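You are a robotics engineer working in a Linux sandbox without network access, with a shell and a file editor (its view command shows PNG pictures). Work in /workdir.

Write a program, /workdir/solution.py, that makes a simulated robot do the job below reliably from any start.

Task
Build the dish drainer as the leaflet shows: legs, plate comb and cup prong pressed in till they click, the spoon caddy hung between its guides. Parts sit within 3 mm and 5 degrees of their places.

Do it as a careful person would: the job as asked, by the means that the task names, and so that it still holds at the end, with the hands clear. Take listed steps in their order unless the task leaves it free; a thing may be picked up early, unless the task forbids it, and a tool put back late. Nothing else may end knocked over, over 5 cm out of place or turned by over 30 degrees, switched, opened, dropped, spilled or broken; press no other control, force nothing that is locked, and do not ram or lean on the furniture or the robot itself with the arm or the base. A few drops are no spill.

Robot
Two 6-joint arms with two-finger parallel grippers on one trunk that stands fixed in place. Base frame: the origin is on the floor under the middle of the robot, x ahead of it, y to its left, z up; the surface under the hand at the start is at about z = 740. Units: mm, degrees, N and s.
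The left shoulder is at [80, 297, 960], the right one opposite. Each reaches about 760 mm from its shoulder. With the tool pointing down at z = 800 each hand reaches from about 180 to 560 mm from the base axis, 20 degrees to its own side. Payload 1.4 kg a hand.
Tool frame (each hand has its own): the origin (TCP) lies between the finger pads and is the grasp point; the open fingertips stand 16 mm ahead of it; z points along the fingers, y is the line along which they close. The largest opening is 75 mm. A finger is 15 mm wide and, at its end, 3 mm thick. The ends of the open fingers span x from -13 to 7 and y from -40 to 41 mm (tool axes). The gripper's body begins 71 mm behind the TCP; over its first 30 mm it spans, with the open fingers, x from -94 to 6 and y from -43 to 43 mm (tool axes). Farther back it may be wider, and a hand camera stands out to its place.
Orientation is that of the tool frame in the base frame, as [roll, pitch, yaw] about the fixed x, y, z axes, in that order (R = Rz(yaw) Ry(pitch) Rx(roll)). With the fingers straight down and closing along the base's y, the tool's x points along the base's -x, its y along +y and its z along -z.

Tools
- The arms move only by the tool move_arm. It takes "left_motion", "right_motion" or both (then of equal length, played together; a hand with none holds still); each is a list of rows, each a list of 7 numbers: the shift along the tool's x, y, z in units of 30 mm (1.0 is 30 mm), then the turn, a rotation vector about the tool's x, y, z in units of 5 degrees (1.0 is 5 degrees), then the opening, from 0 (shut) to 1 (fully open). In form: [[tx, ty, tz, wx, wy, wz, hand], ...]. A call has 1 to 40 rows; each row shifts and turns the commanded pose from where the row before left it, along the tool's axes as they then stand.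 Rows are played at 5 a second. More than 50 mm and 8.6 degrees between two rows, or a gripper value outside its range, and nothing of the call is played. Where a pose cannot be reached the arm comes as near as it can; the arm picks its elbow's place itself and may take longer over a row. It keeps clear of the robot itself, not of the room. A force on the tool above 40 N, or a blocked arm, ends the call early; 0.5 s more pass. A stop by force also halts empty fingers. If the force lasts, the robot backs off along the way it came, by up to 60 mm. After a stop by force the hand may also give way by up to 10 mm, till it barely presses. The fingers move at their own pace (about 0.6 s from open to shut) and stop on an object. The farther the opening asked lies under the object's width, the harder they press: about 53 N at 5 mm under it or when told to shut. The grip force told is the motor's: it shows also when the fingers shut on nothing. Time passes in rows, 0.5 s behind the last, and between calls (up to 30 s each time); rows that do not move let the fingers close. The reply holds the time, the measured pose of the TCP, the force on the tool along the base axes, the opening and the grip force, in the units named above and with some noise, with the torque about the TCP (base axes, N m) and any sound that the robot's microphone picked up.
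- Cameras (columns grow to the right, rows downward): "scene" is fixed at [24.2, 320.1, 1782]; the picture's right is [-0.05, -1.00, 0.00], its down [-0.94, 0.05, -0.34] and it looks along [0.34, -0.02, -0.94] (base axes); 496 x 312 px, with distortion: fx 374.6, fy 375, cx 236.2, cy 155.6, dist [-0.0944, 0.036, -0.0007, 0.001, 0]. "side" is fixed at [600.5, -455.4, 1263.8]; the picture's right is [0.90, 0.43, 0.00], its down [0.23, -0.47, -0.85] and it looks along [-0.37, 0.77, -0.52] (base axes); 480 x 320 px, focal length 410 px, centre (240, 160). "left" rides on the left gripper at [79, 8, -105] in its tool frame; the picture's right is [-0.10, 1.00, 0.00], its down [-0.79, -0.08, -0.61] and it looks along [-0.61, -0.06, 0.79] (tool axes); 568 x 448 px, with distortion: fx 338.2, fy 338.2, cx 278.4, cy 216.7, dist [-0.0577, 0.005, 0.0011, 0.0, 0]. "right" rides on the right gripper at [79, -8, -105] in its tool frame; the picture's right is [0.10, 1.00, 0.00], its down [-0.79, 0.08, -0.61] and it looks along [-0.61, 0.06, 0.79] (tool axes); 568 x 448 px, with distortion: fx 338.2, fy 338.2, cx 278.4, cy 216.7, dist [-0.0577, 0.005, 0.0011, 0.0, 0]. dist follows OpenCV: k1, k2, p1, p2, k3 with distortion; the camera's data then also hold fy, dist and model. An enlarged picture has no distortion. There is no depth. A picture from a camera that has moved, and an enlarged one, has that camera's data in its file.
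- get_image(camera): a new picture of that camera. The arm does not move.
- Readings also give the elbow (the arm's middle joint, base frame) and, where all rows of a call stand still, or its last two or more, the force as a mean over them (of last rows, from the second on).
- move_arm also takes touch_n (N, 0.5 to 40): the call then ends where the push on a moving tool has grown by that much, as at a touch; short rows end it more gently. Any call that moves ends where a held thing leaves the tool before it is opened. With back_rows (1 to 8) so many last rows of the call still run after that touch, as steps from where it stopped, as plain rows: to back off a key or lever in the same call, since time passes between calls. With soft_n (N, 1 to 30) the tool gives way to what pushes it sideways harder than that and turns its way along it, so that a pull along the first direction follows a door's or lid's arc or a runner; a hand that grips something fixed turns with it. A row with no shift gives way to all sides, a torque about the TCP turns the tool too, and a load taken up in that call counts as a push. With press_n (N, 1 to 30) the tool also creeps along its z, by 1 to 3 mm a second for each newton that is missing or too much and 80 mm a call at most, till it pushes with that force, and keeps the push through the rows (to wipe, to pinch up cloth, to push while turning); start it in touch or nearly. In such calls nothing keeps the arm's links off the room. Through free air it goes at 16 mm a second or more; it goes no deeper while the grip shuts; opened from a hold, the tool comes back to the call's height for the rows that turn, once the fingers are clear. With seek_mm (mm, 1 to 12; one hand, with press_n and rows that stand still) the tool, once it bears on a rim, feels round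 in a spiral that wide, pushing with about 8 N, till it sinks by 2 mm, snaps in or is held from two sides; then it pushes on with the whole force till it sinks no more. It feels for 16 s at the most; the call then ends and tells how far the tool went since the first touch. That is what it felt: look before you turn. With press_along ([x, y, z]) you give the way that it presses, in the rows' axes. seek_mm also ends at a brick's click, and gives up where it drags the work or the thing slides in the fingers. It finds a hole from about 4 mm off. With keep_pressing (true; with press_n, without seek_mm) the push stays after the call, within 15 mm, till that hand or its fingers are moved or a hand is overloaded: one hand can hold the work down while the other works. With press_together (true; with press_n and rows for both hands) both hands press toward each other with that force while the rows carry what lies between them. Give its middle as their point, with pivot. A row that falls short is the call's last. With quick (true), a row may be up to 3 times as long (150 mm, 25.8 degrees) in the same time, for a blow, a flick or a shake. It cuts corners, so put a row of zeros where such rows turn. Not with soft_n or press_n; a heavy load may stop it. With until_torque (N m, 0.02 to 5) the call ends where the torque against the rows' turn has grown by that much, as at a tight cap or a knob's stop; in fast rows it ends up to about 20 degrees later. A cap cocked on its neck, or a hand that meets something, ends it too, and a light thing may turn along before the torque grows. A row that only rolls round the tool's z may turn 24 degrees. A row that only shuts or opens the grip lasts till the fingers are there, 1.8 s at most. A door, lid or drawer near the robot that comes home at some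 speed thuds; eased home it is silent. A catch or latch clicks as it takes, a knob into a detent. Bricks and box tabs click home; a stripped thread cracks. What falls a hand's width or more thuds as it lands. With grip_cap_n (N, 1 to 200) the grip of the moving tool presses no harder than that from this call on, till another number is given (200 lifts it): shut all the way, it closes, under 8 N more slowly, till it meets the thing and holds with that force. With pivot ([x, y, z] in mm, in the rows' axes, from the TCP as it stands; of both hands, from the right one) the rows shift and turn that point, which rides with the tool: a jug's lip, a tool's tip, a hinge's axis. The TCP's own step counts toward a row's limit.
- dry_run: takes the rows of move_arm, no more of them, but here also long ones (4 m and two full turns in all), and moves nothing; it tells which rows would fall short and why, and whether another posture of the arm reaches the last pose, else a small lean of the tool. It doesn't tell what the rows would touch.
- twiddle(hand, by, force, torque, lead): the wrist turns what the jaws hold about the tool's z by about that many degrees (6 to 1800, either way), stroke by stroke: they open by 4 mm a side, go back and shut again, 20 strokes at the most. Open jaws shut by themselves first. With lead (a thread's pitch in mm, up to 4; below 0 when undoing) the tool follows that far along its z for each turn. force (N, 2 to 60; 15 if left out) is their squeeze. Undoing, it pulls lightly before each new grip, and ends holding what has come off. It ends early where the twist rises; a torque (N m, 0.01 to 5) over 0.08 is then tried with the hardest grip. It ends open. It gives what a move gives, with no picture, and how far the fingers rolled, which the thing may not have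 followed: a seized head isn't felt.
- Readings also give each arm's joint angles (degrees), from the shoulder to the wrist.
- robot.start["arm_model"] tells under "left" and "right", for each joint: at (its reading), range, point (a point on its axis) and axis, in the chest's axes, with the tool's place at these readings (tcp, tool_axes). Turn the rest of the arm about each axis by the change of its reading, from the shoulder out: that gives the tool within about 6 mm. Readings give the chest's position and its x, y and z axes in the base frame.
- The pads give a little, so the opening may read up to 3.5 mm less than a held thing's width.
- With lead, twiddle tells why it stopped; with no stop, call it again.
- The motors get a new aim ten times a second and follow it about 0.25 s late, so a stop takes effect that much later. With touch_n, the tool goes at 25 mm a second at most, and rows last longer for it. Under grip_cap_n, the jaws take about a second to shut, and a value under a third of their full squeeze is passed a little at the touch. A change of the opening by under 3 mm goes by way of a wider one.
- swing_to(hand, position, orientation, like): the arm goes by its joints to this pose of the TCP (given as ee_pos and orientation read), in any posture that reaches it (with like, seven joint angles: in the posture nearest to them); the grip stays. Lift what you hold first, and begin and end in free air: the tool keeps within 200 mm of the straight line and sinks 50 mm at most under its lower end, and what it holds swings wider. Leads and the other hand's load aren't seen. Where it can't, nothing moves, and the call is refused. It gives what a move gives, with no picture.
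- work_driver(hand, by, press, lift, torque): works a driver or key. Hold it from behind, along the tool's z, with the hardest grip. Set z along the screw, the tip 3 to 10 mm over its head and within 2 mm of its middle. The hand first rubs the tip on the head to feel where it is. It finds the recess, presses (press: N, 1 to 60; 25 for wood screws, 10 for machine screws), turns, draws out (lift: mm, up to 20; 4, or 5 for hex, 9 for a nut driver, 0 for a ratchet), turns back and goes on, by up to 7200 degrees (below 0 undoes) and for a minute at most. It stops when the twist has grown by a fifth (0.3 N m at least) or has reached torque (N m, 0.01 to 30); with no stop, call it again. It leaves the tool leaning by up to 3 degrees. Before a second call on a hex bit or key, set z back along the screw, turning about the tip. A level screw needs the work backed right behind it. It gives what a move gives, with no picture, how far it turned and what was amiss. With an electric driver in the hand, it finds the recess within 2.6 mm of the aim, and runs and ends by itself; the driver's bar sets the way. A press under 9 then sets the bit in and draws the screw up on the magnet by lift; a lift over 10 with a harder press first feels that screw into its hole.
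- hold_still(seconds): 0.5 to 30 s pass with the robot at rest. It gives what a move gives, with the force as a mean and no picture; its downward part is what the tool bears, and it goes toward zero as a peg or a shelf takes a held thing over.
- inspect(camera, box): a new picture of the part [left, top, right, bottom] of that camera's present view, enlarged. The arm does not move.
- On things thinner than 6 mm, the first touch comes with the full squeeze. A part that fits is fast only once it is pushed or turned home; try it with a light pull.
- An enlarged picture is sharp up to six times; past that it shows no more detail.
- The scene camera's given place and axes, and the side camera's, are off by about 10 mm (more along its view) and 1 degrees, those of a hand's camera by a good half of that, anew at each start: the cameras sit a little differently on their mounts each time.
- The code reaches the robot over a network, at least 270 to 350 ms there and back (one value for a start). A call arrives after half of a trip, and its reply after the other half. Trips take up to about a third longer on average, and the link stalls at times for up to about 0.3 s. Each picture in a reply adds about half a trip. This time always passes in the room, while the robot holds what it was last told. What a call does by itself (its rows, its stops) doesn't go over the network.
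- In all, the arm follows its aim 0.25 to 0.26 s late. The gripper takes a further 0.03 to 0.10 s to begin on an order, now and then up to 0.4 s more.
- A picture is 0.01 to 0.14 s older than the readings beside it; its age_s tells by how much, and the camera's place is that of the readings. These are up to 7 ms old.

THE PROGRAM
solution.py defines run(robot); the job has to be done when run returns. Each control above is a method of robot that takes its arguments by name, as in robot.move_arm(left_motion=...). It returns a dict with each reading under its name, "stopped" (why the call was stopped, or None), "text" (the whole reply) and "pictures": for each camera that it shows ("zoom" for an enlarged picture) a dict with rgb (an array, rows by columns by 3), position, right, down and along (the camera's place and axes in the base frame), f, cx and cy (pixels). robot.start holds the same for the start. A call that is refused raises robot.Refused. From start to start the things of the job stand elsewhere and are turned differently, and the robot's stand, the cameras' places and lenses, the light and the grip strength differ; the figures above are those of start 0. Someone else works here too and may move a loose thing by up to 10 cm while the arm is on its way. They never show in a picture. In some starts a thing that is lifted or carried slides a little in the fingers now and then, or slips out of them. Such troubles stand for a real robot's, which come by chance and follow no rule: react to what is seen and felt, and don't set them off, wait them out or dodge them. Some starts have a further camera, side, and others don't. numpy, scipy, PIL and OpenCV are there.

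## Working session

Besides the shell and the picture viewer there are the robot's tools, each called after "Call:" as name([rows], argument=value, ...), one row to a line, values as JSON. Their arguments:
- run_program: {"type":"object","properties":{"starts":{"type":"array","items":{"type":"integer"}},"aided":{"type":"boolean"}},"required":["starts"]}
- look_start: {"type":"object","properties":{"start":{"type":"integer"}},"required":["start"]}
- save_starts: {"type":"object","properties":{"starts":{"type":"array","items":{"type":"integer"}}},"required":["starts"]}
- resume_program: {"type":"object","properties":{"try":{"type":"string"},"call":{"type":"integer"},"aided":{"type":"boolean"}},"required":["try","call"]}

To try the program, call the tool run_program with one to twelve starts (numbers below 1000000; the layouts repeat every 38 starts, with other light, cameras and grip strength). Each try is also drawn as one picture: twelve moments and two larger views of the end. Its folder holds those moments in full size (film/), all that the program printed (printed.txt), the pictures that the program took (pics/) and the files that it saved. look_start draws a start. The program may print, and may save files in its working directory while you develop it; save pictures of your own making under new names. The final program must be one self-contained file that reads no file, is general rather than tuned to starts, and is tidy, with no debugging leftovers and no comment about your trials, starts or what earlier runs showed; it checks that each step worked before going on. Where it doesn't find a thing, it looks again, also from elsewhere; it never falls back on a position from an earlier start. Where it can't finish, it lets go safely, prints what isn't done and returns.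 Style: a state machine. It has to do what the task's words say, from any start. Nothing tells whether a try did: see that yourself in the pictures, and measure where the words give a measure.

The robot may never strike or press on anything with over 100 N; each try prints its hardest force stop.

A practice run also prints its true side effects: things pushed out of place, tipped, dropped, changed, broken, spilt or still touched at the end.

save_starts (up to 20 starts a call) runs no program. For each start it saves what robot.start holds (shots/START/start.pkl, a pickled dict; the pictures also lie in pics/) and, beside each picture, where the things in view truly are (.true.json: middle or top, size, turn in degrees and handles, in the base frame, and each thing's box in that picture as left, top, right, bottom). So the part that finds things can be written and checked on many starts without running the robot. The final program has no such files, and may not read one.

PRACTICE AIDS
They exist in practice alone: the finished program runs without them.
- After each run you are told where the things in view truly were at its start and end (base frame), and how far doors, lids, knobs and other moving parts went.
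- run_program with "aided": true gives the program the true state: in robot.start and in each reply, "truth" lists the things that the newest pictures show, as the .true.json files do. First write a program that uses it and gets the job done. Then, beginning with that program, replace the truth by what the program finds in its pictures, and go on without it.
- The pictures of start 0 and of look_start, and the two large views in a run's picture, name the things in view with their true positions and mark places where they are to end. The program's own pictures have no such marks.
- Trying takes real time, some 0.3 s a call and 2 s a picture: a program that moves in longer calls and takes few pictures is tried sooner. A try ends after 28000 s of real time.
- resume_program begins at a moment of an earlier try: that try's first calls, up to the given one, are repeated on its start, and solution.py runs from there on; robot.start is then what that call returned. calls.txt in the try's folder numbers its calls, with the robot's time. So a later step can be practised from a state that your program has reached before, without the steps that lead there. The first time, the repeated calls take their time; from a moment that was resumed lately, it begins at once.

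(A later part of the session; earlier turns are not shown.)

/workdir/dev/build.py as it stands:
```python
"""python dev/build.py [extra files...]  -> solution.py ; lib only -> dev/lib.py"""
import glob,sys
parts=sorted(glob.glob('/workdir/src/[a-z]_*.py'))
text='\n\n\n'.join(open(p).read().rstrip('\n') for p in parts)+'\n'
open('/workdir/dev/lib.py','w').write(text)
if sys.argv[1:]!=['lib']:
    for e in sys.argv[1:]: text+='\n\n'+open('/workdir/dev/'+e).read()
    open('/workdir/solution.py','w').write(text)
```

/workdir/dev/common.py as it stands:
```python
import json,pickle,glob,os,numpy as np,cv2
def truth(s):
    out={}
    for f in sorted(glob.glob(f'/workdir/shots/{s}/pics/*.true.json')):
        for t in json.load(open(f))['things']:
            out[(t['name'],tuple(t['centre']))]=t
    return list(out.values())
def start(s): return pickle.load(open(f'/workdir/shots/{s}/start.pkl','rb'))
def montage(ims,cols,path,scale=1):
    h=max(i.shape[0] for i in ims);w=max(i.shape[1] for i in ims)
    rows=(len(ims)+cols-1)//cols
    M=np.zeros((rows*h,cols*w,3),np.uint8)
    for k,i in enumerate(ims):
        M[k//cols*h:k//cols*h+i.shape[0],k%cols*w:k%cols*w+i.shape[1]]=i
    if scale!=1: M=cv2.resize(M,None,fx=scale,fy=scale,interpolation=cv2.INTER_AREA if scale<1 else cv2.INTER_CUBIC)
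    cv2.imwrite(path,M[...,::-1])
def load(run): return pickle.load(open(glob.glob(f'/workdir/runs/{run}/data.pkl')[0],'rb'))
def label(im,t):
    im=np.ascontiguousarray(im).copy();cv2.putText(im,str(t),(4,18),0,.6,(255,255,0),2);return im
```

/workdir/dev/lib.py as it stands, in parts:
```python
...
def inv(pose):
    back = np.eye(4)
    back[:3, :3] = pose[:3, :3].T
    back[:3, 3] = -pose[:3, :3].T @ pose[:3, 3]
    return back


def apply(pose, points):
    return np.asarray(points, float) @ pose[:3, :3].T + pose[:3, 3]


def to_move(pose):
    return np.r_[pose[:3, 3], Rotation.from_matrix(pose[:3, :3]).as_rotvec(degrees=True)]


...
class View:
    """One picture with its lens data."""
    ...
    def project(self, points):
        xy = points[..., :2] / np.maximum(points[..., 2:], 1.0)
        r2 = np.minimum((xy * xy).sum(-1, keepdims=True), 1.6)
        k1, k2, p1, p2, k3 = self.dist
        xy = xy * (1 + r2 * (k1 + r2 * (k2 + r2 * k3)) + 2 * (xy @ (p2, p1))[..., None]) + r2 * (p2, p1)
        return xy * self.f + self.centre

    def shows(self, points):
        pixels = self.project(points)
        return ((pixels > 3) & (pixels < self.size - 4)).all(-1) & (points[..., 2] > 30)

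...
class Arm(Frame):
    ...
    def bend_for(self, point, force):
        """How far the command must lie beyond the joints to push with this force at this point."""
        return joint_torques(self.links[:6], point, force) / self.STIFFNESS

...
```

```bash
cd /workdir/runs && cut -d' ' -f3- 013_start24/log.txt
```

```text
0.0 0.0 -2.0 0.0 | -0.9 -1.9 3.3 0.0 -0.4 0.2 | -0.22 -0.86 0.90 -0.44 0.18
0.0 0.0 -4.0 0.0 | 0.7 -1.8 3.0 0.0 -0.7 0.2 | -0.21 -0.74 0.83 -0.79 0.18
0.0 0.0 -6.0 0.0 | 1.2 -1.6 1.9 0.0 -0.8 0.2 | -0.19 -0.70 1.04 -1.14 0.17
0.0 0.0 -8.0 0.0 | 0.8 -1.5 -1.4 0.0 -0.6 0.2 | -0.18 -0.50 1.38 -1.47 0.16
0.0 0.0 -10.0 0.0 | 0.5 -1.4 -2.5 0.0 -0.5 0.2 | -0.17 -0.47 1.54 -1.57 0.16
0.0 0.0 -12.0 0.0 | 1.5 -1.5 -3.5 0.0 -0.8 0.2 | -0.18 -0.52 1.94 -2.22 0.16
0.0 0.0 -14.0 0.0 | 1.7 -1.0 -5.0 0.0 -0.8 0.2 | -0.13 -0.40 2.07 -2.47 0.14
0.0 0.0 -16.0 0.0 | 1.5 -1.0 -6.5 0.0 -0.8 0.2 | -0.13 -0.44 2.48 -2.84 0.14
0.0 0.0 -18.0 0.0 | 1.8 -1.0 -7.9 0.0 -0.8 0.2 | -0.13 -0.31 2.56 -3.05 0.14
0.0 0.0 -20.0 0.0 | 1.7 -1.1 -10.7 0.0 -0.8 0.2 | -0.14 -0.25 3.09 -3.64 0.15
0.0 0.0 -22.0 0.0 | 0.4 -1.2 -14.5 0.0 -0.6 0.2 | -0.15 -0.31 4.01 -4.30 0.15
0.0 0.0 -24.0 0.0 | 1.5 -1.0 -15.2 0.0 -0.7 0.2 | -0.13 -0.07 3.77 -4.40 0.14
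0.0 0.0 -26.0 0.0 | 1.9 -1.4 -16.8 0.0 -0.8 0.2 | -0.17 -0.03 4.08 -4.85 0.16
0.0 0.0 -28.0 0.0 | 0.9 -1.5 -19.7 0.0 -0.6 0.2 | -0.18 0.03 4.59 -5.22 0.16
0.0 0.0 -28.4 0.0 | 1.3 -1.4 -20.1 0.0 -0.7 0.2 | -0.17 0.05 4.68 -5.42 0.16
0.0 0.0 -28.8 0.0 | 1.4 -1.0 -20.3 0.0 -0.7 0.2 | -0.12 0.06 4.69 -5.45 0.14
0.0 0.0 -29.2 0.0 | 1.6 -1.1 -20.2 0.0 -0.8 0.2 | -0.13 0.02 4.77 -5.59 0.14
0.0 0.0 -29.6 0.0 | 1.8 -1.0 -21.4 0.0 -0.8 0.2 | -0.13 0.12 4.86 -5.78 0.14
0.0 0.0 -30.0 0.0 | 1.7 -1.1 -21.5 0.0 -0.8 0.2 | -0.14 0.11 4.91 -5.82 0.15
0.0 0.0 -30.4 0.0 | 1.7 -1.0 -21.6 0.0 -0.8 0.2 | -0.13 0.10 4.95 -5.85 0.14
0.0 0.0 -30.8 0.0 | 1.6 -1.1 -22.9 0.0 -0.6 0.2 | -0.13 0.36 4.72 -5.68 0.14
0.0 0.0 -31.2 0.0 | 2.1 -1.1 -22.8 0.0 -0.7 0.2 | -0.14 0.37 4.70 -5.77 0.14
0.5 0.0 -31.2 0.0 | 2.0 -1.1 -23.2 0.0 -0.7 0.2 | -0.14 0.36 4.82 -5.88 0.15
1.0 0.0 -31.2 0.0 | 2.0 -1.1 -23.3 0.0 -0.7 0.2 | -0.14 0.36 4.83 -5.89 0.15
1.5 0.0 -31.2 0.0 | 1.9 -1.1 -23.4 0.0 -0.7 0.2 | -0.13 0.35 4.87 -5.92 0.14
2.0 0.0 -31.2 0.0 | 1.6 -1.0 -25.0 0.0 -0.5 0.2 | -0.12 0.55 4.83 -5.88 0.14
2.5 0.0 -31.2 0.0 | 1.8 -0.8 -26.4 0.0 -0.4 0.2 | -0.10 0.80 4.67 -5.87 0.13
3.0 0.0 -31.2 0.0 | 3.5 -0.6 -26.0 0.0 -0.6 0.3 | -0.09 1.04 4.18 -5.82 0.17
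3.5 0.0 -31.2 0.0 | 4.8 -0.7 -26.5 0.0 -0.6 0.3 | -0.10 1.47 3.52 -5.59 0.17
4.0 0.0 -31.2 0.0 | 4.8 -0.7 -26.5 0.0 -0.6 0.3 | -0.09 1.46 3.54 -5.59 0.17
4.5 0.0 -31.2 0.0 | 4.9 -0.6 -26.5 0.0 -0.7 0.3 | -0.09 1.36 3.73 -5.80 0.17
5.0 0.0 -31.2 0.0 | 5.4 -0.5 -26.0 0.0 -0.7 0.3 | -0.08 1.50 3.38 -5.57 0.16
5.5 0.0 -31.2 0.0 | 7.0 -0.5 -26.6 0.0 -0.7 0.3 | -0.08 2.02 2.56 -5.27 0.16
6.0 0.0 -31.2 0.0 | 7.6 -0.6 -26.4 0.0 -0.6 0.3 | -0.09 2.31 1.94 -4.85 0.17
6.5 0.0 -31.2 0.0 | 8.3 -0.4 -25.2 0.0 -0.7 0.3 | -0.07 2.36 1.60 -4.66 0.16
7.0 0.0 -31.2 0.0 | 8.3 -0.6 -25.3 0.0 -0.7 0.2 | -0.08 2.39 1.58 -4.66 0.12
6.5 0.0 -31.2 0.0 | 8.3 -0.6 -25.4 0.0 -0.7 0.2 | -0.08 2.39 1.59 -4.68 0.12
6.0 0.0 -31.2 0.0 | 8.3 -0.6 -25.4 0.0 -0.7 0.2 | -0.08 2.39 1.59 -4.68 0.12
5.5 0.0 -31.2 0.0 | 5.9 -0.3 -29.1 0.0 -0.1 0.3 | -0.06 2.50 2.09 -4.69 0.15
5.0 0.0 -31.2 0.0 | 5.5 -0.7 -29.8 0.0 -0.1 0.3 | -0.10 2.40 2.43 -4.93 0.17
4.5 0.0 -31.2 0.0 | 5.4 -0.7 -30.0 -0.0 0.0 0.3 | -0.10 2.50 2.26 -4.76 0.17
4.0 0.0 -31.2 0.0 | 5.4 -0.7 -30.1 -0.0 0.0 0.3 | -0.10 2.51 2.27 -4.78 0.17
3.5 0.0 -31.2 0.0 | 3.8 -0.5 -31.7 -0.0 0.2 0.3 | -0.08 2.32 2.93 -5.06 0.16
3.0 0.0 -31.2 0.0 | 2.9 -0.2 -33.4 -0.0 0.4 0.3 | -0.04 2.37 3.18 -5.16 0.14
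2.5 0.0 -31.2 0.0 | 2.9 -0.2 -33.4 -0.0 0.4 0.3 | -0.04 2.37 3.18 -5.16 0.14
2.0 0.0 -31.2 0.0 | 2.3 -0.9 -35.0 -0.0 0.5 0.2 | -0.11 2.38 3.51 -5.39 0.13
1.5 0.0 -31.2 0.0 | 0.7 -1.1 -37.1 -0.0 0.8 0.2 | -0.14 2.34 3.99 -5.54 0.14
1.0 0.0 -31.2 0.0 | -0.2 -0.5 -38.6 -0.0 0.9 0.3 | -0.08 2.27 4.46 -5.82 0.16
0.5 0.0 -31.2 0.0 | -0.1 -0.7 -39.1 -0.0 0.8 0.2 | -0.09 2.22 4.68 -6.10 0.12
0.0 0.0 -31.2 0.0 | -1.1 -0.3 -39.3 -0.0 0.9 0.3 | -0.05 2.05 5.01 -6.17 0.15
-0.5 0.0 -31.2 0.0 | -1.1 -0.5 -39.4 -0.0 0.9 0.3 | -0.08 2.05 5.04 -6.19 0.16
-1.0 0.0 -31.2 0.0 | -2.1 -0.9 -39.7 -0.0 1.0 0.3 | -0.11 1.87 5.42 -6.29 0.17
-1.5 0.0 -31.2 0.0 | -2.1 -0.9 -39.6 -0.0 1.0 0.2 | -0.11 1.87 5.40 -6.27 0.13
-2.0 0.0 -31.2 0.0 | -3.9 -0.8 -39.4 -0.0 1.0 0.2 | -0.10 1.35 6.31 -6.66 0.13
-2.5 0.0 -31.2 0.0 | -3.9 -0.8 -39.4 -0.0 1.0 0.2 | -0.10 1.35 6.31 -6.66 0.13
-3.0 0.0 -31.2 0.0 | -5.0 -0.5 -38.8 -0.0 1.0 0.3 | -0.07 1.00 6.81 -6.81 0.15
-3.0 0.5 -31.2 0.0 | -5.0 -0.6 -39.0 -0.0 1.0 0.3 | -0.09 1.00 6.86 -6.86 0.16
-3.0 1.0 -31.2 0.0 | -5.1 -0.2 -38.9 -0.0 1.0 0.3 | -0.04 0.98 6.88 -6.86 0.14
-3.0 1.5 -31.2 0.0 | -5.2 -0.0 -39.1 -0.0 0.9 0.3 | -0.02 0.85 7.18 -7.13 0.13
-3.0 2.0 -31.2 0.0 | -5.1 0.0 -38.9 -0.0 0.9 0.3 | -0.02 0.87 7.10 -7.07 0.13
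-3.0 2.5 -31.2 0.0 | -5.1 0.2 -39.3 -0.0 0.8 0.2 | 0.01 0.75 7.42 -7.38 0.08
-3.0 3.0 -31.2 0.0 | -5.3 1.4 -39.2 0.1 0.8 0.2 | 0.12 0.70 7.50 -7.40 0.14
-3.0 3.5 -31.2 0.0 | -5.3 1.4 -39.2 0.1 0.8 0.2 | 0.12 0.70 7.50 -7.40 0.14
-3.0 4.0 -31.2 0.0 | -5.3 1.4 -39.2 0.1 0.8 0.2 | 0.12 0.70 7.50 -7.40 0.14
-3.0 4.5 -31.2 0.0 | -5.6 2.2 -38.9 0.1 0.8 0.2 | 0.20 0.60 7.61 -7.41 0.10
-3.0 5.0 -31.2 0.0 | -5.6 3.4 -39.1 0.1 0.8 0.2 | 0.34 0.63 7.60 -7.44 0.05
-3.0 5.5 -31.2 0.0 | -5.6 3.5 -39.1 0.1 0.8 0.2 | 0.35 0.62 7.62 -7.44 0.04
-3.0 6.0 -31.2 0.0 | -5.5 4.5 -38.9 0.1 0.8 0.2 | 0.46 0.65 7.52 -7.37 -0.01
-3.0 5.5 -31.2 0.0 | -5.5 4.5 -38.9 0.1 0.8 0.2 | 0.46 0.65 7.52 -7.37 -0.01
-3.0 5.0 -31.2 0.0 | -5.4 4.3 -38.9 0.1 0.8 0.2 | 0.44 0.67 7.49 -7.36 0.00
-3.0 4.5 -31.2 0.0 | -5.4 4.3 -38.8 0.1 0.8 0.2 | 0.44 0.66 7.47 -7.34 0.00
-3.0 4.0 -31.2 0.0 | -5.4 4.4 -38.7 0.1 0.8 0.2 | 0.45 0.65 7.48 -7.33 -0.00
-3.0 3.5 -31.2 0.0 | -5.3 3.7 -38.4 0.1 0.8 0.2 | 0.38 0.68 7.35 -7.23 0.03
-3.0 3.0 -31.2 0.0 | -5.2 3.5 -38.1 0.1 0.8 0.1 | 0.36 0.68 7.27 -7.16 -0.00
-3.0 2.5 -31.2 0.0 | -5.1 4.0 -37.9 0.1 0.7 0.2 | 0.41 0.60 7.41 -7.31 0.02
-3.0 2.0 -31.2 0.0 | -5.4 3.0 -38.0 0.1 0.7 0.1 | 0.30 0.50 7.61 -7.41 0.02
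-3.0 1.5 -31.2 0.0 | -5.4 2.5 -38.0 0.1 0.7 0.1 | 0.24 0.50 7.61 -7.41 0.04
-3.0 1.0 -31.2 0.0 | -5.1 2.2 -37.9 0.1 0.7 0.0 | 0.22 0.58 7.44 -7.32 0.01
-3.0 0.5 -31.2 0.0 | -5.0 2.1 -37.8 0.1 0.7 0.0 | 0.20 0.60 7.39 -7.29 0.02
-3.0 0.0 -31.2 0.0 | -4.9 1.6 -37.5 0.1 0.7 0.0 | 0.15 0.61 7.30 -7.21 0.04
-3.0 -0.5 -31.2 0.0 | -4.9 1.1 -37.2 0.1 0.7 0.0 | 0.09 0.62 7.21 -7.13 0.07
-3.0 -1.0 -31.2 0.0 | -4.9 1.1 -37.3 0.1 0.7 0.0 | 0.09 0.62 7.23 -7.15 0.07
-3.0 -1.5 -31.2 0.0 | -4.9 1.0 -37.2 0.1 0.7 0.0 | 0.08 0.59 7.26 -7.15 0.07
-3.0 -2.0 -31.2 0.0 | -4.9 1.1 -37.2 0.1 0.7 0.0 | 0.09 0.62 7.21 -7.13 0.07
-3.0 -2.0 -31.2 0.1 | -4.7 1.0 -37.2 0.1 0.7 0.0 | 0.08 0.66 7.14 -7.10 0.07
-3.0 -2.0 -31.2 0.2 | -4.7 0.9 -37.1 0.1 0.7 0.0 | 0.07 0.66 7.11 -7.07 0.07
-3.0 -2.0 -31.2 0.3 | -4.8 -0.4 -37.2 0.2 0.7 -0.1 | -0.10 0.63 7.19 -7.12 0.16
-3.0 -2.0 -31.2 0.4 | -4.6 -0.6 -36.7 0.2 0.6 -0.0 | -0.12 0.54 7.26 -7.20 0.21
-3.0 -2.0 -31.2 0.5 | -4.7 -1.7 -36.7 0.1 0.7 -0.2 | -0.21 0.63 7.07 -7.01 0.11
-3.0 -2.0 -31.2 0.6 | -3.9 -1.5 -32.4 0.1 0.7 -0.2 | -0.19 0.65 6.05 -6.00 0.10
-3.0 -2.0 -31.2 0.7 | -3.4 -1.5 -31.9 0.1 0.6 -0.2 | -0.19 0.67 5.93 -6.00 0.10
-3.0 -2.0 -31.2 0.8 | -3.2 -1.2 -31.6 0.1 0.5 -0.1 | -0.16 0.60 6.01 -6.11 0.13
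-3.0 -2.0 -31.2 0.9 | -3.4 -1.5 -31.7 0.1 0.6 -0.2 | -0.19 0.66 5.90 -5.96 0.10
-3.0 -2.0 -31.2 1.0 | -3.2 -1.3 -28.7 0.1 0.7 -0.1 | -0.17 0.69 5.13 -5.12 0.13
-3.0 -2.0 -31.2 1.1 | -3.1 -1.7 -28.5 0.1 0.7 -0.2 | -0.21 0.72 5.02 -5.04 0.11
-3.0 -2.0 -31.2 1.2 | -3.2 -1.7 -28.6 0.1 0.7 -0.2 | -0.22 0.70 5.09 -5.09 0.11
-3.0 -2.0 -31.2 1.3 | -3.2 -1.8 -28.6 0.1 0.7 -0.2 | -0.23 0.71 5.07 -5.08 0.11
-3.0 -2.0 -31.2 1.4 | -3.2 -1.6 -29.1 0.1 0.7 -0.2 | -0.20 0.71 5.19 -5.19 0.10
```

```bash
cd /workdir/dev; cat > mo.py <<'EOF'
"""mo.py run cols scale n1 n2 ... [crop=x0,y0,x1,y1]  -> /tmp/m.jpg"""
import sys
from common import *
run,cols,sc=sys.argv[1],int(sys.argv[2]),float(sys.argv[3]);a=sys.argv[4:];c=None
if a[-1].startswith('crop'): c=list(map(int,a.pop()[5:].split(',')))
d=run if run.startswith('/') else glob.glob(f'/workdir/runs/{run}')[0]
ims=[]
for n in a:
    im=cv2.imread(f'{d}/ov_{int(n):03d}.jpg')[...,::-1]
    if c: im=im[c[1]:c[3],c[0]:c[2]]
    ims.append(label(cv2.resize(im,None,fx=sc,fy=sc,interpolation=cv2.INTER_AREA),n))
montage(ims,cols,'/tmp/m.jpg')
EOF
python mo.py 011_start23 2 .75 71 76 80 83 crop=100,0,1036,700
```

```text
(no output)
```

View /tmp/m.jpg

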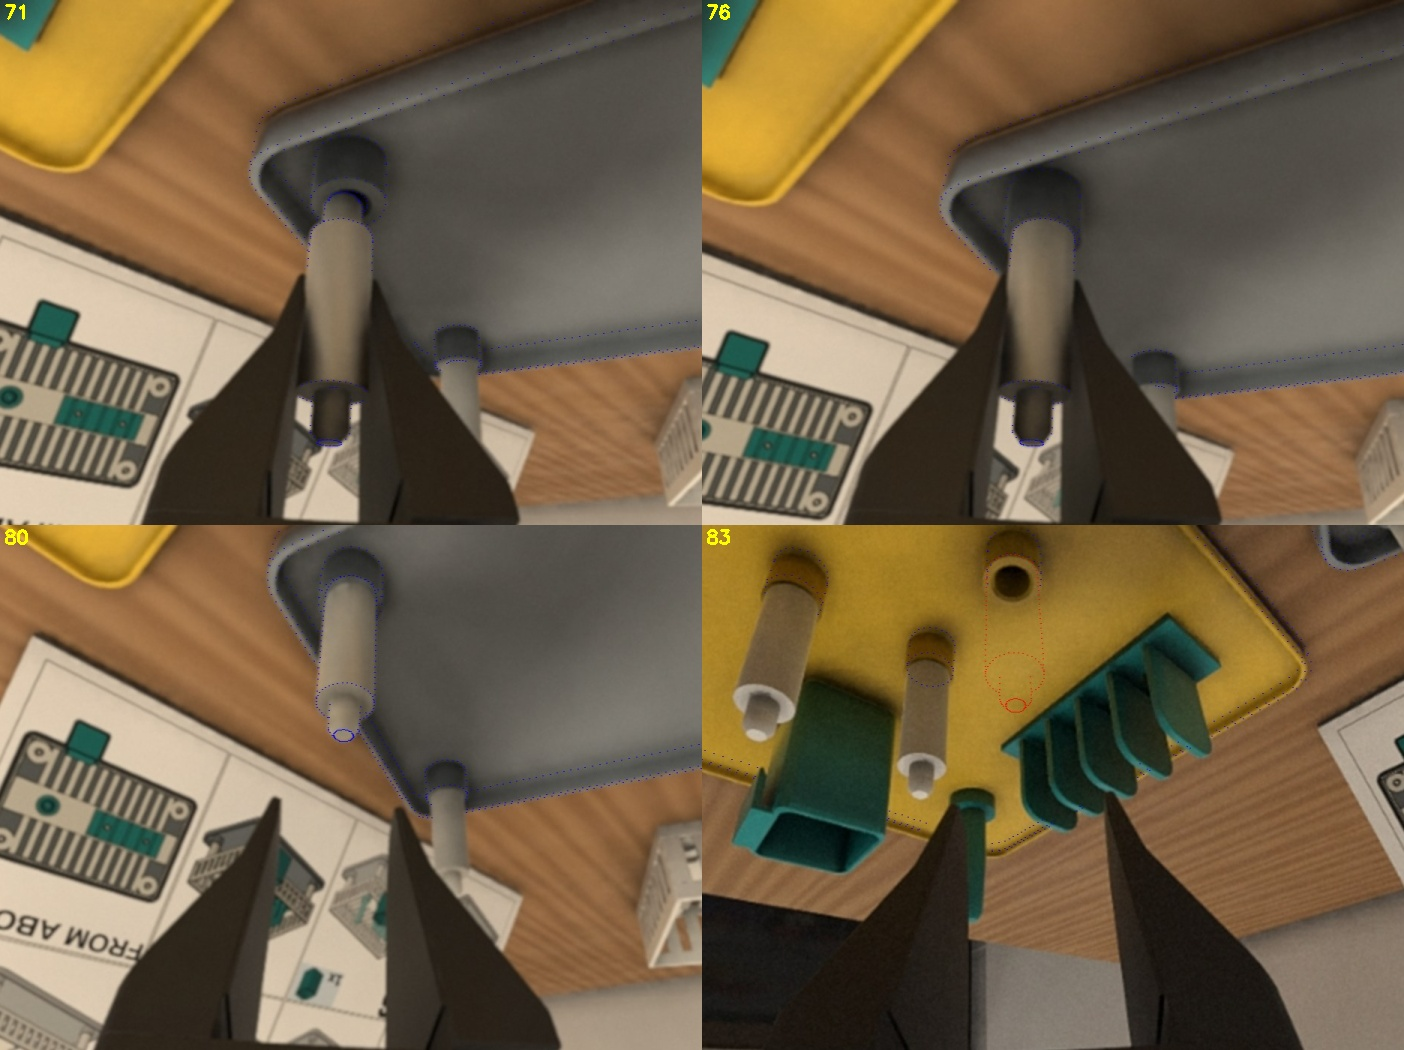

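```bash
cd /workdir/runs; f(){ sed 's/  */ /g;s/\[ /[/g'; }; grep "fingers\|^\[[0-9]*\] \[" 011_start16/log.txt | f;  grep "see.* leg" 011_start23/log.txt | head -12 | f; awk '/PLAN/{n++} n==5' 011_start16/log.txt | grep " see " | head -32 | f; cd ../dev; python mo.py 011_start16 2 .7 100 147 160 171 crop=50,0,1086,760
```

```text
[6] fingers True 0.54 [68.5 -10.7 -94.4 -29.8 -28.2 81.4]
[8] fingers True 0.57 [69.7 -11.5 -94.5 -30.3 -28.2 81.2]
[10] fingers True 0.59 [69.5 -11.6 -94.2 -30.3 -28.1 81.3]
[12] [9.1 5.2 0.2 -0. -0.2 -0.1 2.2 -1.8 -0.6]
[15] fingers False 0.34 [78.6 7.7 -105.1 -28.3 -31.4 91.8]
[17] fingers True 0.54 [83.1 12.5 -118.9 -28.9 -30.7 91.5]
[19] fingers True 0.5 [83.3 12.2 -118.9 -29.1 -30.8 91.4]
[21] [20. -1.2 1.5 0.1 0.3 -0.4 4.5 0.7 -1.2]
[6] see right leg ok 0.65/48 [-0.1 0.2 0.1 -0.4 0.1 0. ]
[6] see right leg ok 0.58/45 [0. -0.3 -0.1 -0.2 0.7 0. ]
[6] see right leg ok 0.61/43 [0.4 -0.1 0.2 -0.5 0.2 0. ]
[6] see right leg ok 0.59/44 [-0.3 -0.5 0.6 -0.6 0. 0. ]
[8] see right leg ok 0.58/22 [-0.1 0.1 -0.2 -0.1 -0.1 0. ]
[8] see right leg ok 0.54/47 0.57/47 0.57/47 [-0.1 0.1 -0.2 -0.1 -0.3 0. ]
[8] see right leg ok 0.64/44 [-0.2 0.3 0.1 -0. -0. 0. ]
[8] see right leg ok 0.54/48 0.54/48 0.63/43 [59.2 -0.3 -0.2 0. 0.2 0. ]
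[10] see right leg ok 0.62/64 [0.4 0.1 -0.2 0.1 0.2 0. ]
[10] see right leg ok 0.67/58 [0. -0. 0. -0.1 -0. -0. ]
[10] see right leg ok 0.60/37 [-0. -0. -0.2 0.1 0.3 0. ]
[10] see right leg ok 0.57/49 [0.7 -0.5 -0.6 0. 0.1 -0.3]
[140] see left basket ok 0.36/1037 0.50/1068 0.51/1067 [-1. -5.6 -0.3 0.1 0.5 -0.5]
[142] see left basket ok 0.43/887 0.43/887 0.43/886 [-2.1 0.3 0.1 -0.1 0.2 0.1]
[144] see left basket ok 0.41/687 0.40/687 0.41/685 [0.8 0.1 0.6 -0.1 0. -0.2]
[147] see left basket ok 0.58/572 [-1.8 -0.7 0.6 -0.5 0.1 1.1]
[149] see left pan ok 0.47/136 0.71/131 [-3.6 3. 1.1 0.4 0.2 -0. ]
[149] see left basket ok 0.55/590 [0.1 -0.1 -1.6 -0.1 0.1 0. ]
[154] see left pan ok 0.69/121 [0.3 -0.8 0.7 0.1 0.1 0.2]
[154] see left basket ok 0.55/599 [-0. 0. -0.7 -0. 0.1 0. ]
[156] see left pan ok 0.68/134 [-2.2 1.8 -1.3 0. -0.1 -0.2]
[156] see left basket ok 0.55/601 [-0. 0. -0.4 -0. 0.1 0. ]
[158] see left pan ok 0.66/153 [1.2 -0.1 -0.4 0. 0. 0. ]
[158] see left basket ok 0.56/601 [-0. 0. -0.2 -0. 0. 0. ]
[160] see left pan ok 0.65/158 [0.4 0.2 -0.1 0. 0. -0. ]
[160] see left basket ok 0.57/602 [0. 0. -0.1 0. -0. -0. ]
[162] see left pan ok 0.64/158 [-0.3 0. 0. 0. -0. -0. ]
[162] see left basket ok 0.57/601 [0. 0. -0.1 0. -0. -0. ]
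[164] see left pan ok 0.64/144 [0.1 0. -0.4 0. -0.1 0. ]
[164] see left basket ok 0.56/602 [0.1 0. -0. 0. -0.1 -0. ]
[166] see left pan ok 0.66/145 [-1.4 0.3 0.1 0. -0.2 0. ]
[166] see left basket ok 0.50/606 0.57/604 0.57/604 [0.1 0. -0.1 0. -0.1 -0. ]
[168] see left pan ok 0.70/132 [0.3 1. 0.7 0.2 0. -0.1]
[168] see left basket ok 0.46/606 0.57/600 [1.6 0.1 0.2 0.1 -2. -0.1]
[171] see left pan ok 0.55/162 0.55/161 0.22/118 [1.9 0.1 -1. -0.1 -0.2 -0.1]
[171] see left basket ok 0.52/1011 0.52/1011 0.52/1012 [-2.5 -1.8 1.5 -1.2 0.3 0.2]
```

View /tmp/m.jpg

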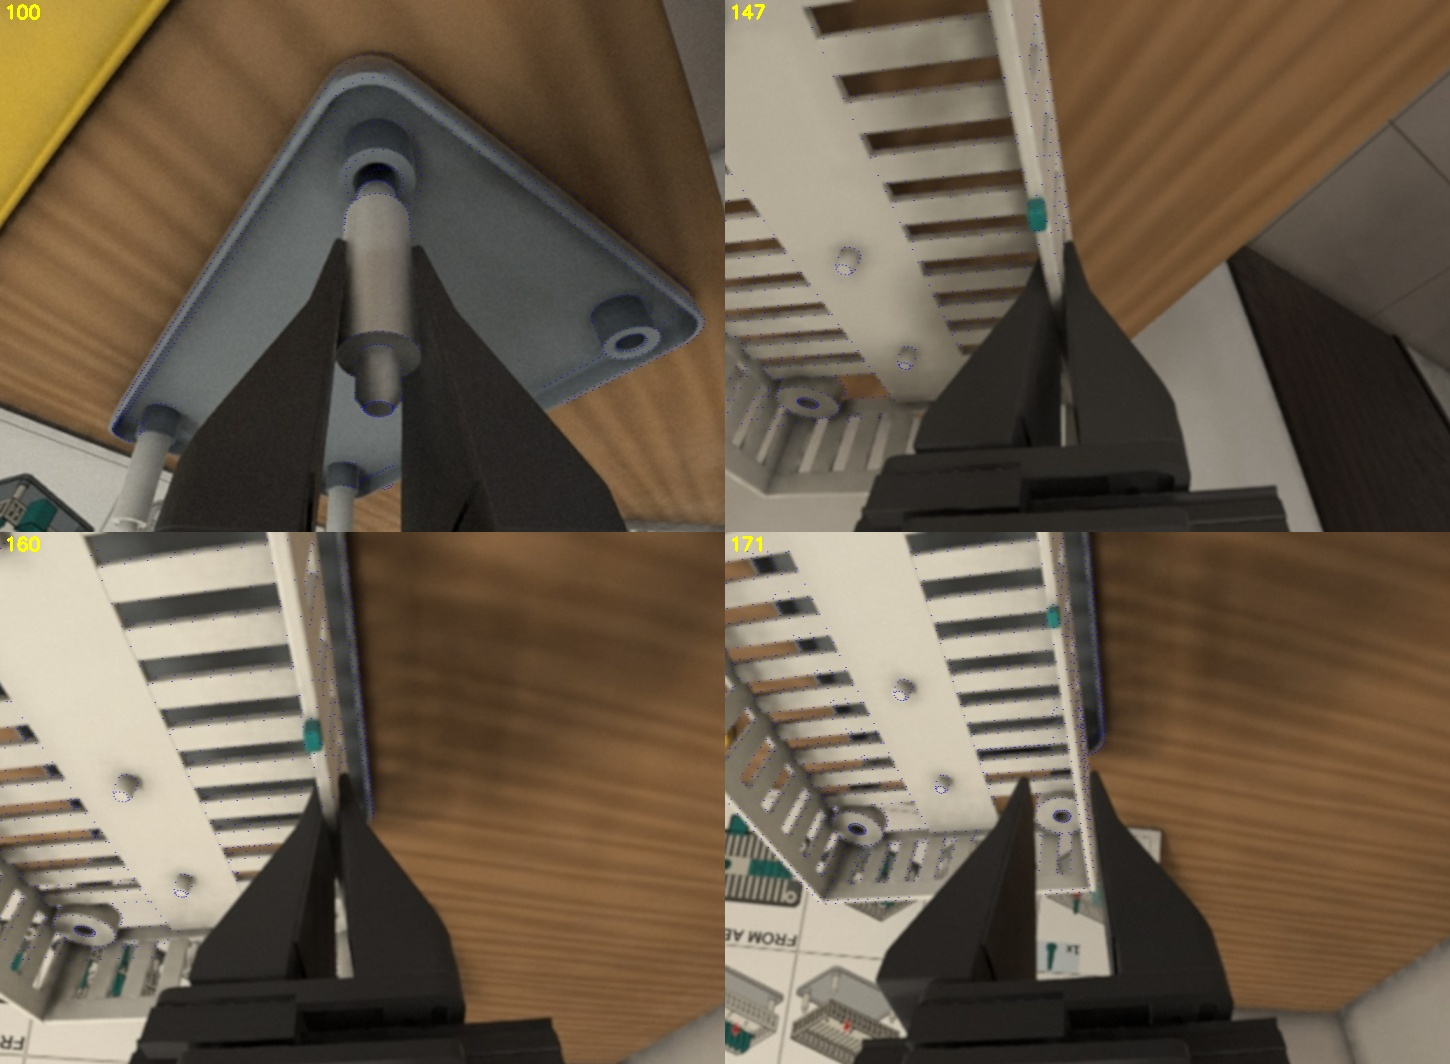

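```bash
cd /workdir
cd dev; python build.py lib; OPENBLAS_NUM_THREADS=1 python - <<'EOF'
from lib import *
from common import *
np.set_printoptions(precision=2,suppress=True,linewidth=170)
R={};W=[]
for s in range(38):
    st=start(s)
    for cam,p in st['pictures'].items():
        v=View(p);C=inv(v.told);sm=cv2.GaussianBlur(v.smooth,(0,0),1)+4;L=np.log(sm);ch=np.dstack([L[...,0]-L[...,1],L[...,2]-L[...,1],L[...,1]])
        G=apply(C,[(x,y,740) for x in range(300,800,15) for y in range(-400,800,15)]);G=G[v.shows(G)];px=v.project(G).astype(int);c=ch[px[:,1],px[:,0]]
        c=c[(c[:,0]>.25)&(c[:,1]<-.25)&(c[:,1]>-1.)]
        if len(c)<100: continue
        w=np.median(c,0);W.append(w)
        for t in truth(s):
            n=t['name'].split()[-1];P=np.array(t['centre'],float)
            if n in('pan','basket','tray'):P[2]=745
            P=apply(C,P)
            if v.shows(P):
                u=v.project(P).astype(int);R.setdefault(n,[]).append(np.r_[ch[u[1],u[0]],ch[u[1],u[0]]-w])
print('wood',len(W),np.percentile(W,[0,5,50,95,100],0).T)
for n,a in R.items(): print(n,len(a),*np.percentile(a,[20,50,80],0).T)
EOF
```

```text
wood 152 [[ 0.26  0.27  0.32  0.37  0.44]
 [-0.51 -0.48 -0.42 -0.36 -0.35]
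 [ 4.18  4.42  4.66  4.92  5.2 ]]
pan 129 [0.   0.03 0.06] [-0.09 -0.06 -0.03] [4.62 4.78 4.9 ] [-0.3  -0.29 -0.28] [0.35 0.36 0.38] [0.05 0.17 0.23]
basket 77 [0.06 0.08 0.11] [-0.16 -0.12 -0.09] [4.9  5.07 5.21] [-0.25 -0.24 -0.23] [0.29 0.3  0.32] [0.35 0.54 0.62]
caddy 143 [-0.96 -0.74 -0.47] [-0.23 -0.12 -0.07] [3.71 4.36 4.71] [-1.26 -1.06 -0.79] [0.2  0.3  0.34] [-1.   -0.3  -0.01]
leg 596 [0.11 0.17 0.24] [-0.9  -0.38 -0.19] [4.65 4.93 5.09] [-0.21 -0.15 -0.08] [-0.47  0.05  0.25] [0.02 0.28 0.43]
comb 152 [-0.8  -0.36  0.09] [-0.25 -0.14 -0.08] [3.78 4.16 4.46] [-1.1  -0.67 -0.22] [0.18 0.29 0.32] [-0.94 -0.5  -0.17]
prong 152 [-0.48  0.07  0.21] [-0.85 -0.41 -0.15] [4.33 4.67 5.05] [-0.82 -0.26 -0.1 ] [-0.42  0.01  0.28] [-0.29  0.09  0.38]
tray 152 [0.04 0.21 0.26] [-1.12 -0.81 -0.18] [4.49 4.91 5.1 ] [-0.25 -0.1  -0.07] [-0.69 -0.4   0.23] [-0.18  0.24  0.46]
leaflet 37 [0.04 0.07 0.1 ] [-0.12 -0.09 -0.06] [3.75 5.   5.24] [-0.26 -0.25 -0.24] [0.3  0.31 0.33] [-0.85  0.28  0.65]
```

```bash
cd /workdir/dev; OPENBLAS_NUM_THREADS=1 python - <<'EOF'
from lib import *
from common import *
np.set_printoptions(precision=2,suppress=True,linewidth=170)
for f in ('data','grip'):
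  D=pickle.load(open(f'../runs/007_start0/{f}.pkl','rb'))
  for s in D['shots'][:4]:
    v=View(s['pic']);print(s['cam'],s['box'] and np.int32(s['box']),v.size,v.f,v.centre,to_move(v.told),v.grain)
EOF
```

```text
scene None [496 312] [374.6 375. ] [235.7 155.1] [  24.2   320.1  1782.   -113.66  119.33  -21.18] 1.2265716314315795
scene [165 109 282 227] [496 312] [984. 984.] [281.3 122.3] [  24.2   320.1  1782.   -113.66  119.33  -21.18] 1.0536105155944824
scene [ 48  90 166 208] [496 312] [964.7 964.7] [587.  172.4] [  24.2   320.1  1782.   -113.66  119.33  -21.18] 1.1699013233184814
scene [274  85 396 206] [496 312] [948.8 948.8] [ -6.5 181.1] [  24.2   320.1  1782.   -113.66  119.33  -21.18] 1.113884401321411
left None [568 448] [338.2 338.2] [277.9 216.2] [ 223.2   338.1  1103.5   109.77   99.46   33.93] 1.4140350341796875
left [170 150 400 330] [568 447] [825. 825.] [266.9 165.2] [ 223.1   338.1  1103.5   109.77   99.46   33.93] 1.2409305095672607
left None [568 448] [338.2 338.2] [277.9 216.2] [ 222.6   338.3  1103.7   109.68   99.47   33.93] 1.3610485315322876
left [170 150 400 330] [568 447] [825. 825.] [266.9 165.2] [ 222.6   338.3  1103.7   109.68   99.48   33.93] 1.2019567012786865
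```

```bash
cd /workdir; ls -la src dev; wc -l src/*.py
```

```text
dev:
total 1680
drwxr-xr-x 3 agent agent   4096 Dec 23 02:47 .
drwxr-xr-x 8 agent agent   4096 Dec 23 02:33 ..
drwxr-xr-x 2 agent agent   4096 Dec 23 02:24 __pycache__
-rw-r--r-- 1 agent agent   2303 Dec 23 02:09 ba0.py
-rw-r--r-- 1 agent agent   3224 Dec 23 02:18 ba1.py
-rw-r--r-- 1 agent agent 774642 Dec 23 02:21 ba_006_start11.pkl
-rw-r--r-- 1 agent agent 774642 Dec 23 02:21 ba_006_start16.pkl
-rw-r--r-- 1 agent agent   3272 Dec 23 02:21 ba_007_start0.pkl
-rw-r--r-- 1 agent agent   3273 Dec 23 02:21 ba_007_start33.pkl
-rw-r--r-- 1 agent agent   3273 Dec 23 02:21 ba_007_start36.pkl
-rw-r--r-- 1 agent agent   3340 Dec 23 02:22 baf.py
-rw-r--r-- 1 agent agent    409 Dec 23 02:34 build.py
-rw-r--r-- 1 agent agent    984 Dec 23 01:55 common.py
-rw-r--r-- 1 agent agent   2459 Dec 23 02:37 dbg.py
-rw-r--r-- 1 agent agent   1394 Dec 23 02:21 err.py
-rw-r--r-- 1 agent agent    880 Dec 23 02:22 err2.py
-rw-r--r-- 1 agent agent   3276 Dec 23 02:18 kin.py
-rw-r--r-- 1 agent agent  46834 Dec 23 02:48 lib.py
-rw-r--r-- 1 agent agent    554 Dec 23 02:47 mo.py
-rw-r--r-- 1 agent agent   3285 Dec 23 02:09 models.py
-rw-r--r-- 1 agent agent   1178 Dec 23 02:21 par.json
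-rw-r--r-- 1 agent agent    508 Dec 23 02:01 show1.py
-rw-r--r-- 1 agent agent   1514 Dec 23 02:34 t_ekf.py
-rw-r--r-- 1 agent agent   3233 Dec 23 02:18 tools.py
-rw-r--r-- 1 agent agent  11242 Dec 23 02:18 vis.py
-rw-r--r-- 1 agent agent   5237 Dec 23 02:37 x1.py
-rw-r--r-- 1 agent agent    716 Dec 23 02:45 x2.py
-rw-r--r-- 1 agent agent   2579 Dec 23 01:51 xp.py

src:
total 68
drwxr-xr-x 2 agent agent 4096 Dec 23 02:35 .
drwxr-xr-x 8 agent agent 4096 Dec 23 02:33 ..
-rw-r--r-- 1 agent agent 5232 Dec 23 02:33 a_geometry.py
-rw-r--r-- 1 agent agent 5224 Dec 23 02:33 b_shapes.py
-rw-r--r-- 1 agent agent 9043 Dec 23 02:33 c_vision.py
-rw-r--r-- 1 agent agent 6274 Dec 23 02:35 d_parts.py
-rw-r--r-- 1 agent agent 3859 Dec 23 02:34 e_belief.py
-rw-r--r-- 1 agent agent 7619 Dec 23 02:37 f_arm.py
-rw-r--r-- 1 agent agent 3882 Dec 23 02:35 g_scene.py
-rw-r--r-- 1 agent agent 5687 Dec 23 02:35 i_plan.py
  138 src/a_geometry.py
  109 src/b_shapes.py
  158 src/c_vision.py
  124 src/d_parts.py
   94 src/e_belief.py
  140 src/f_arm.py
   71 src/g_scene.py
  109 src/i_plan.py
  943 total
```

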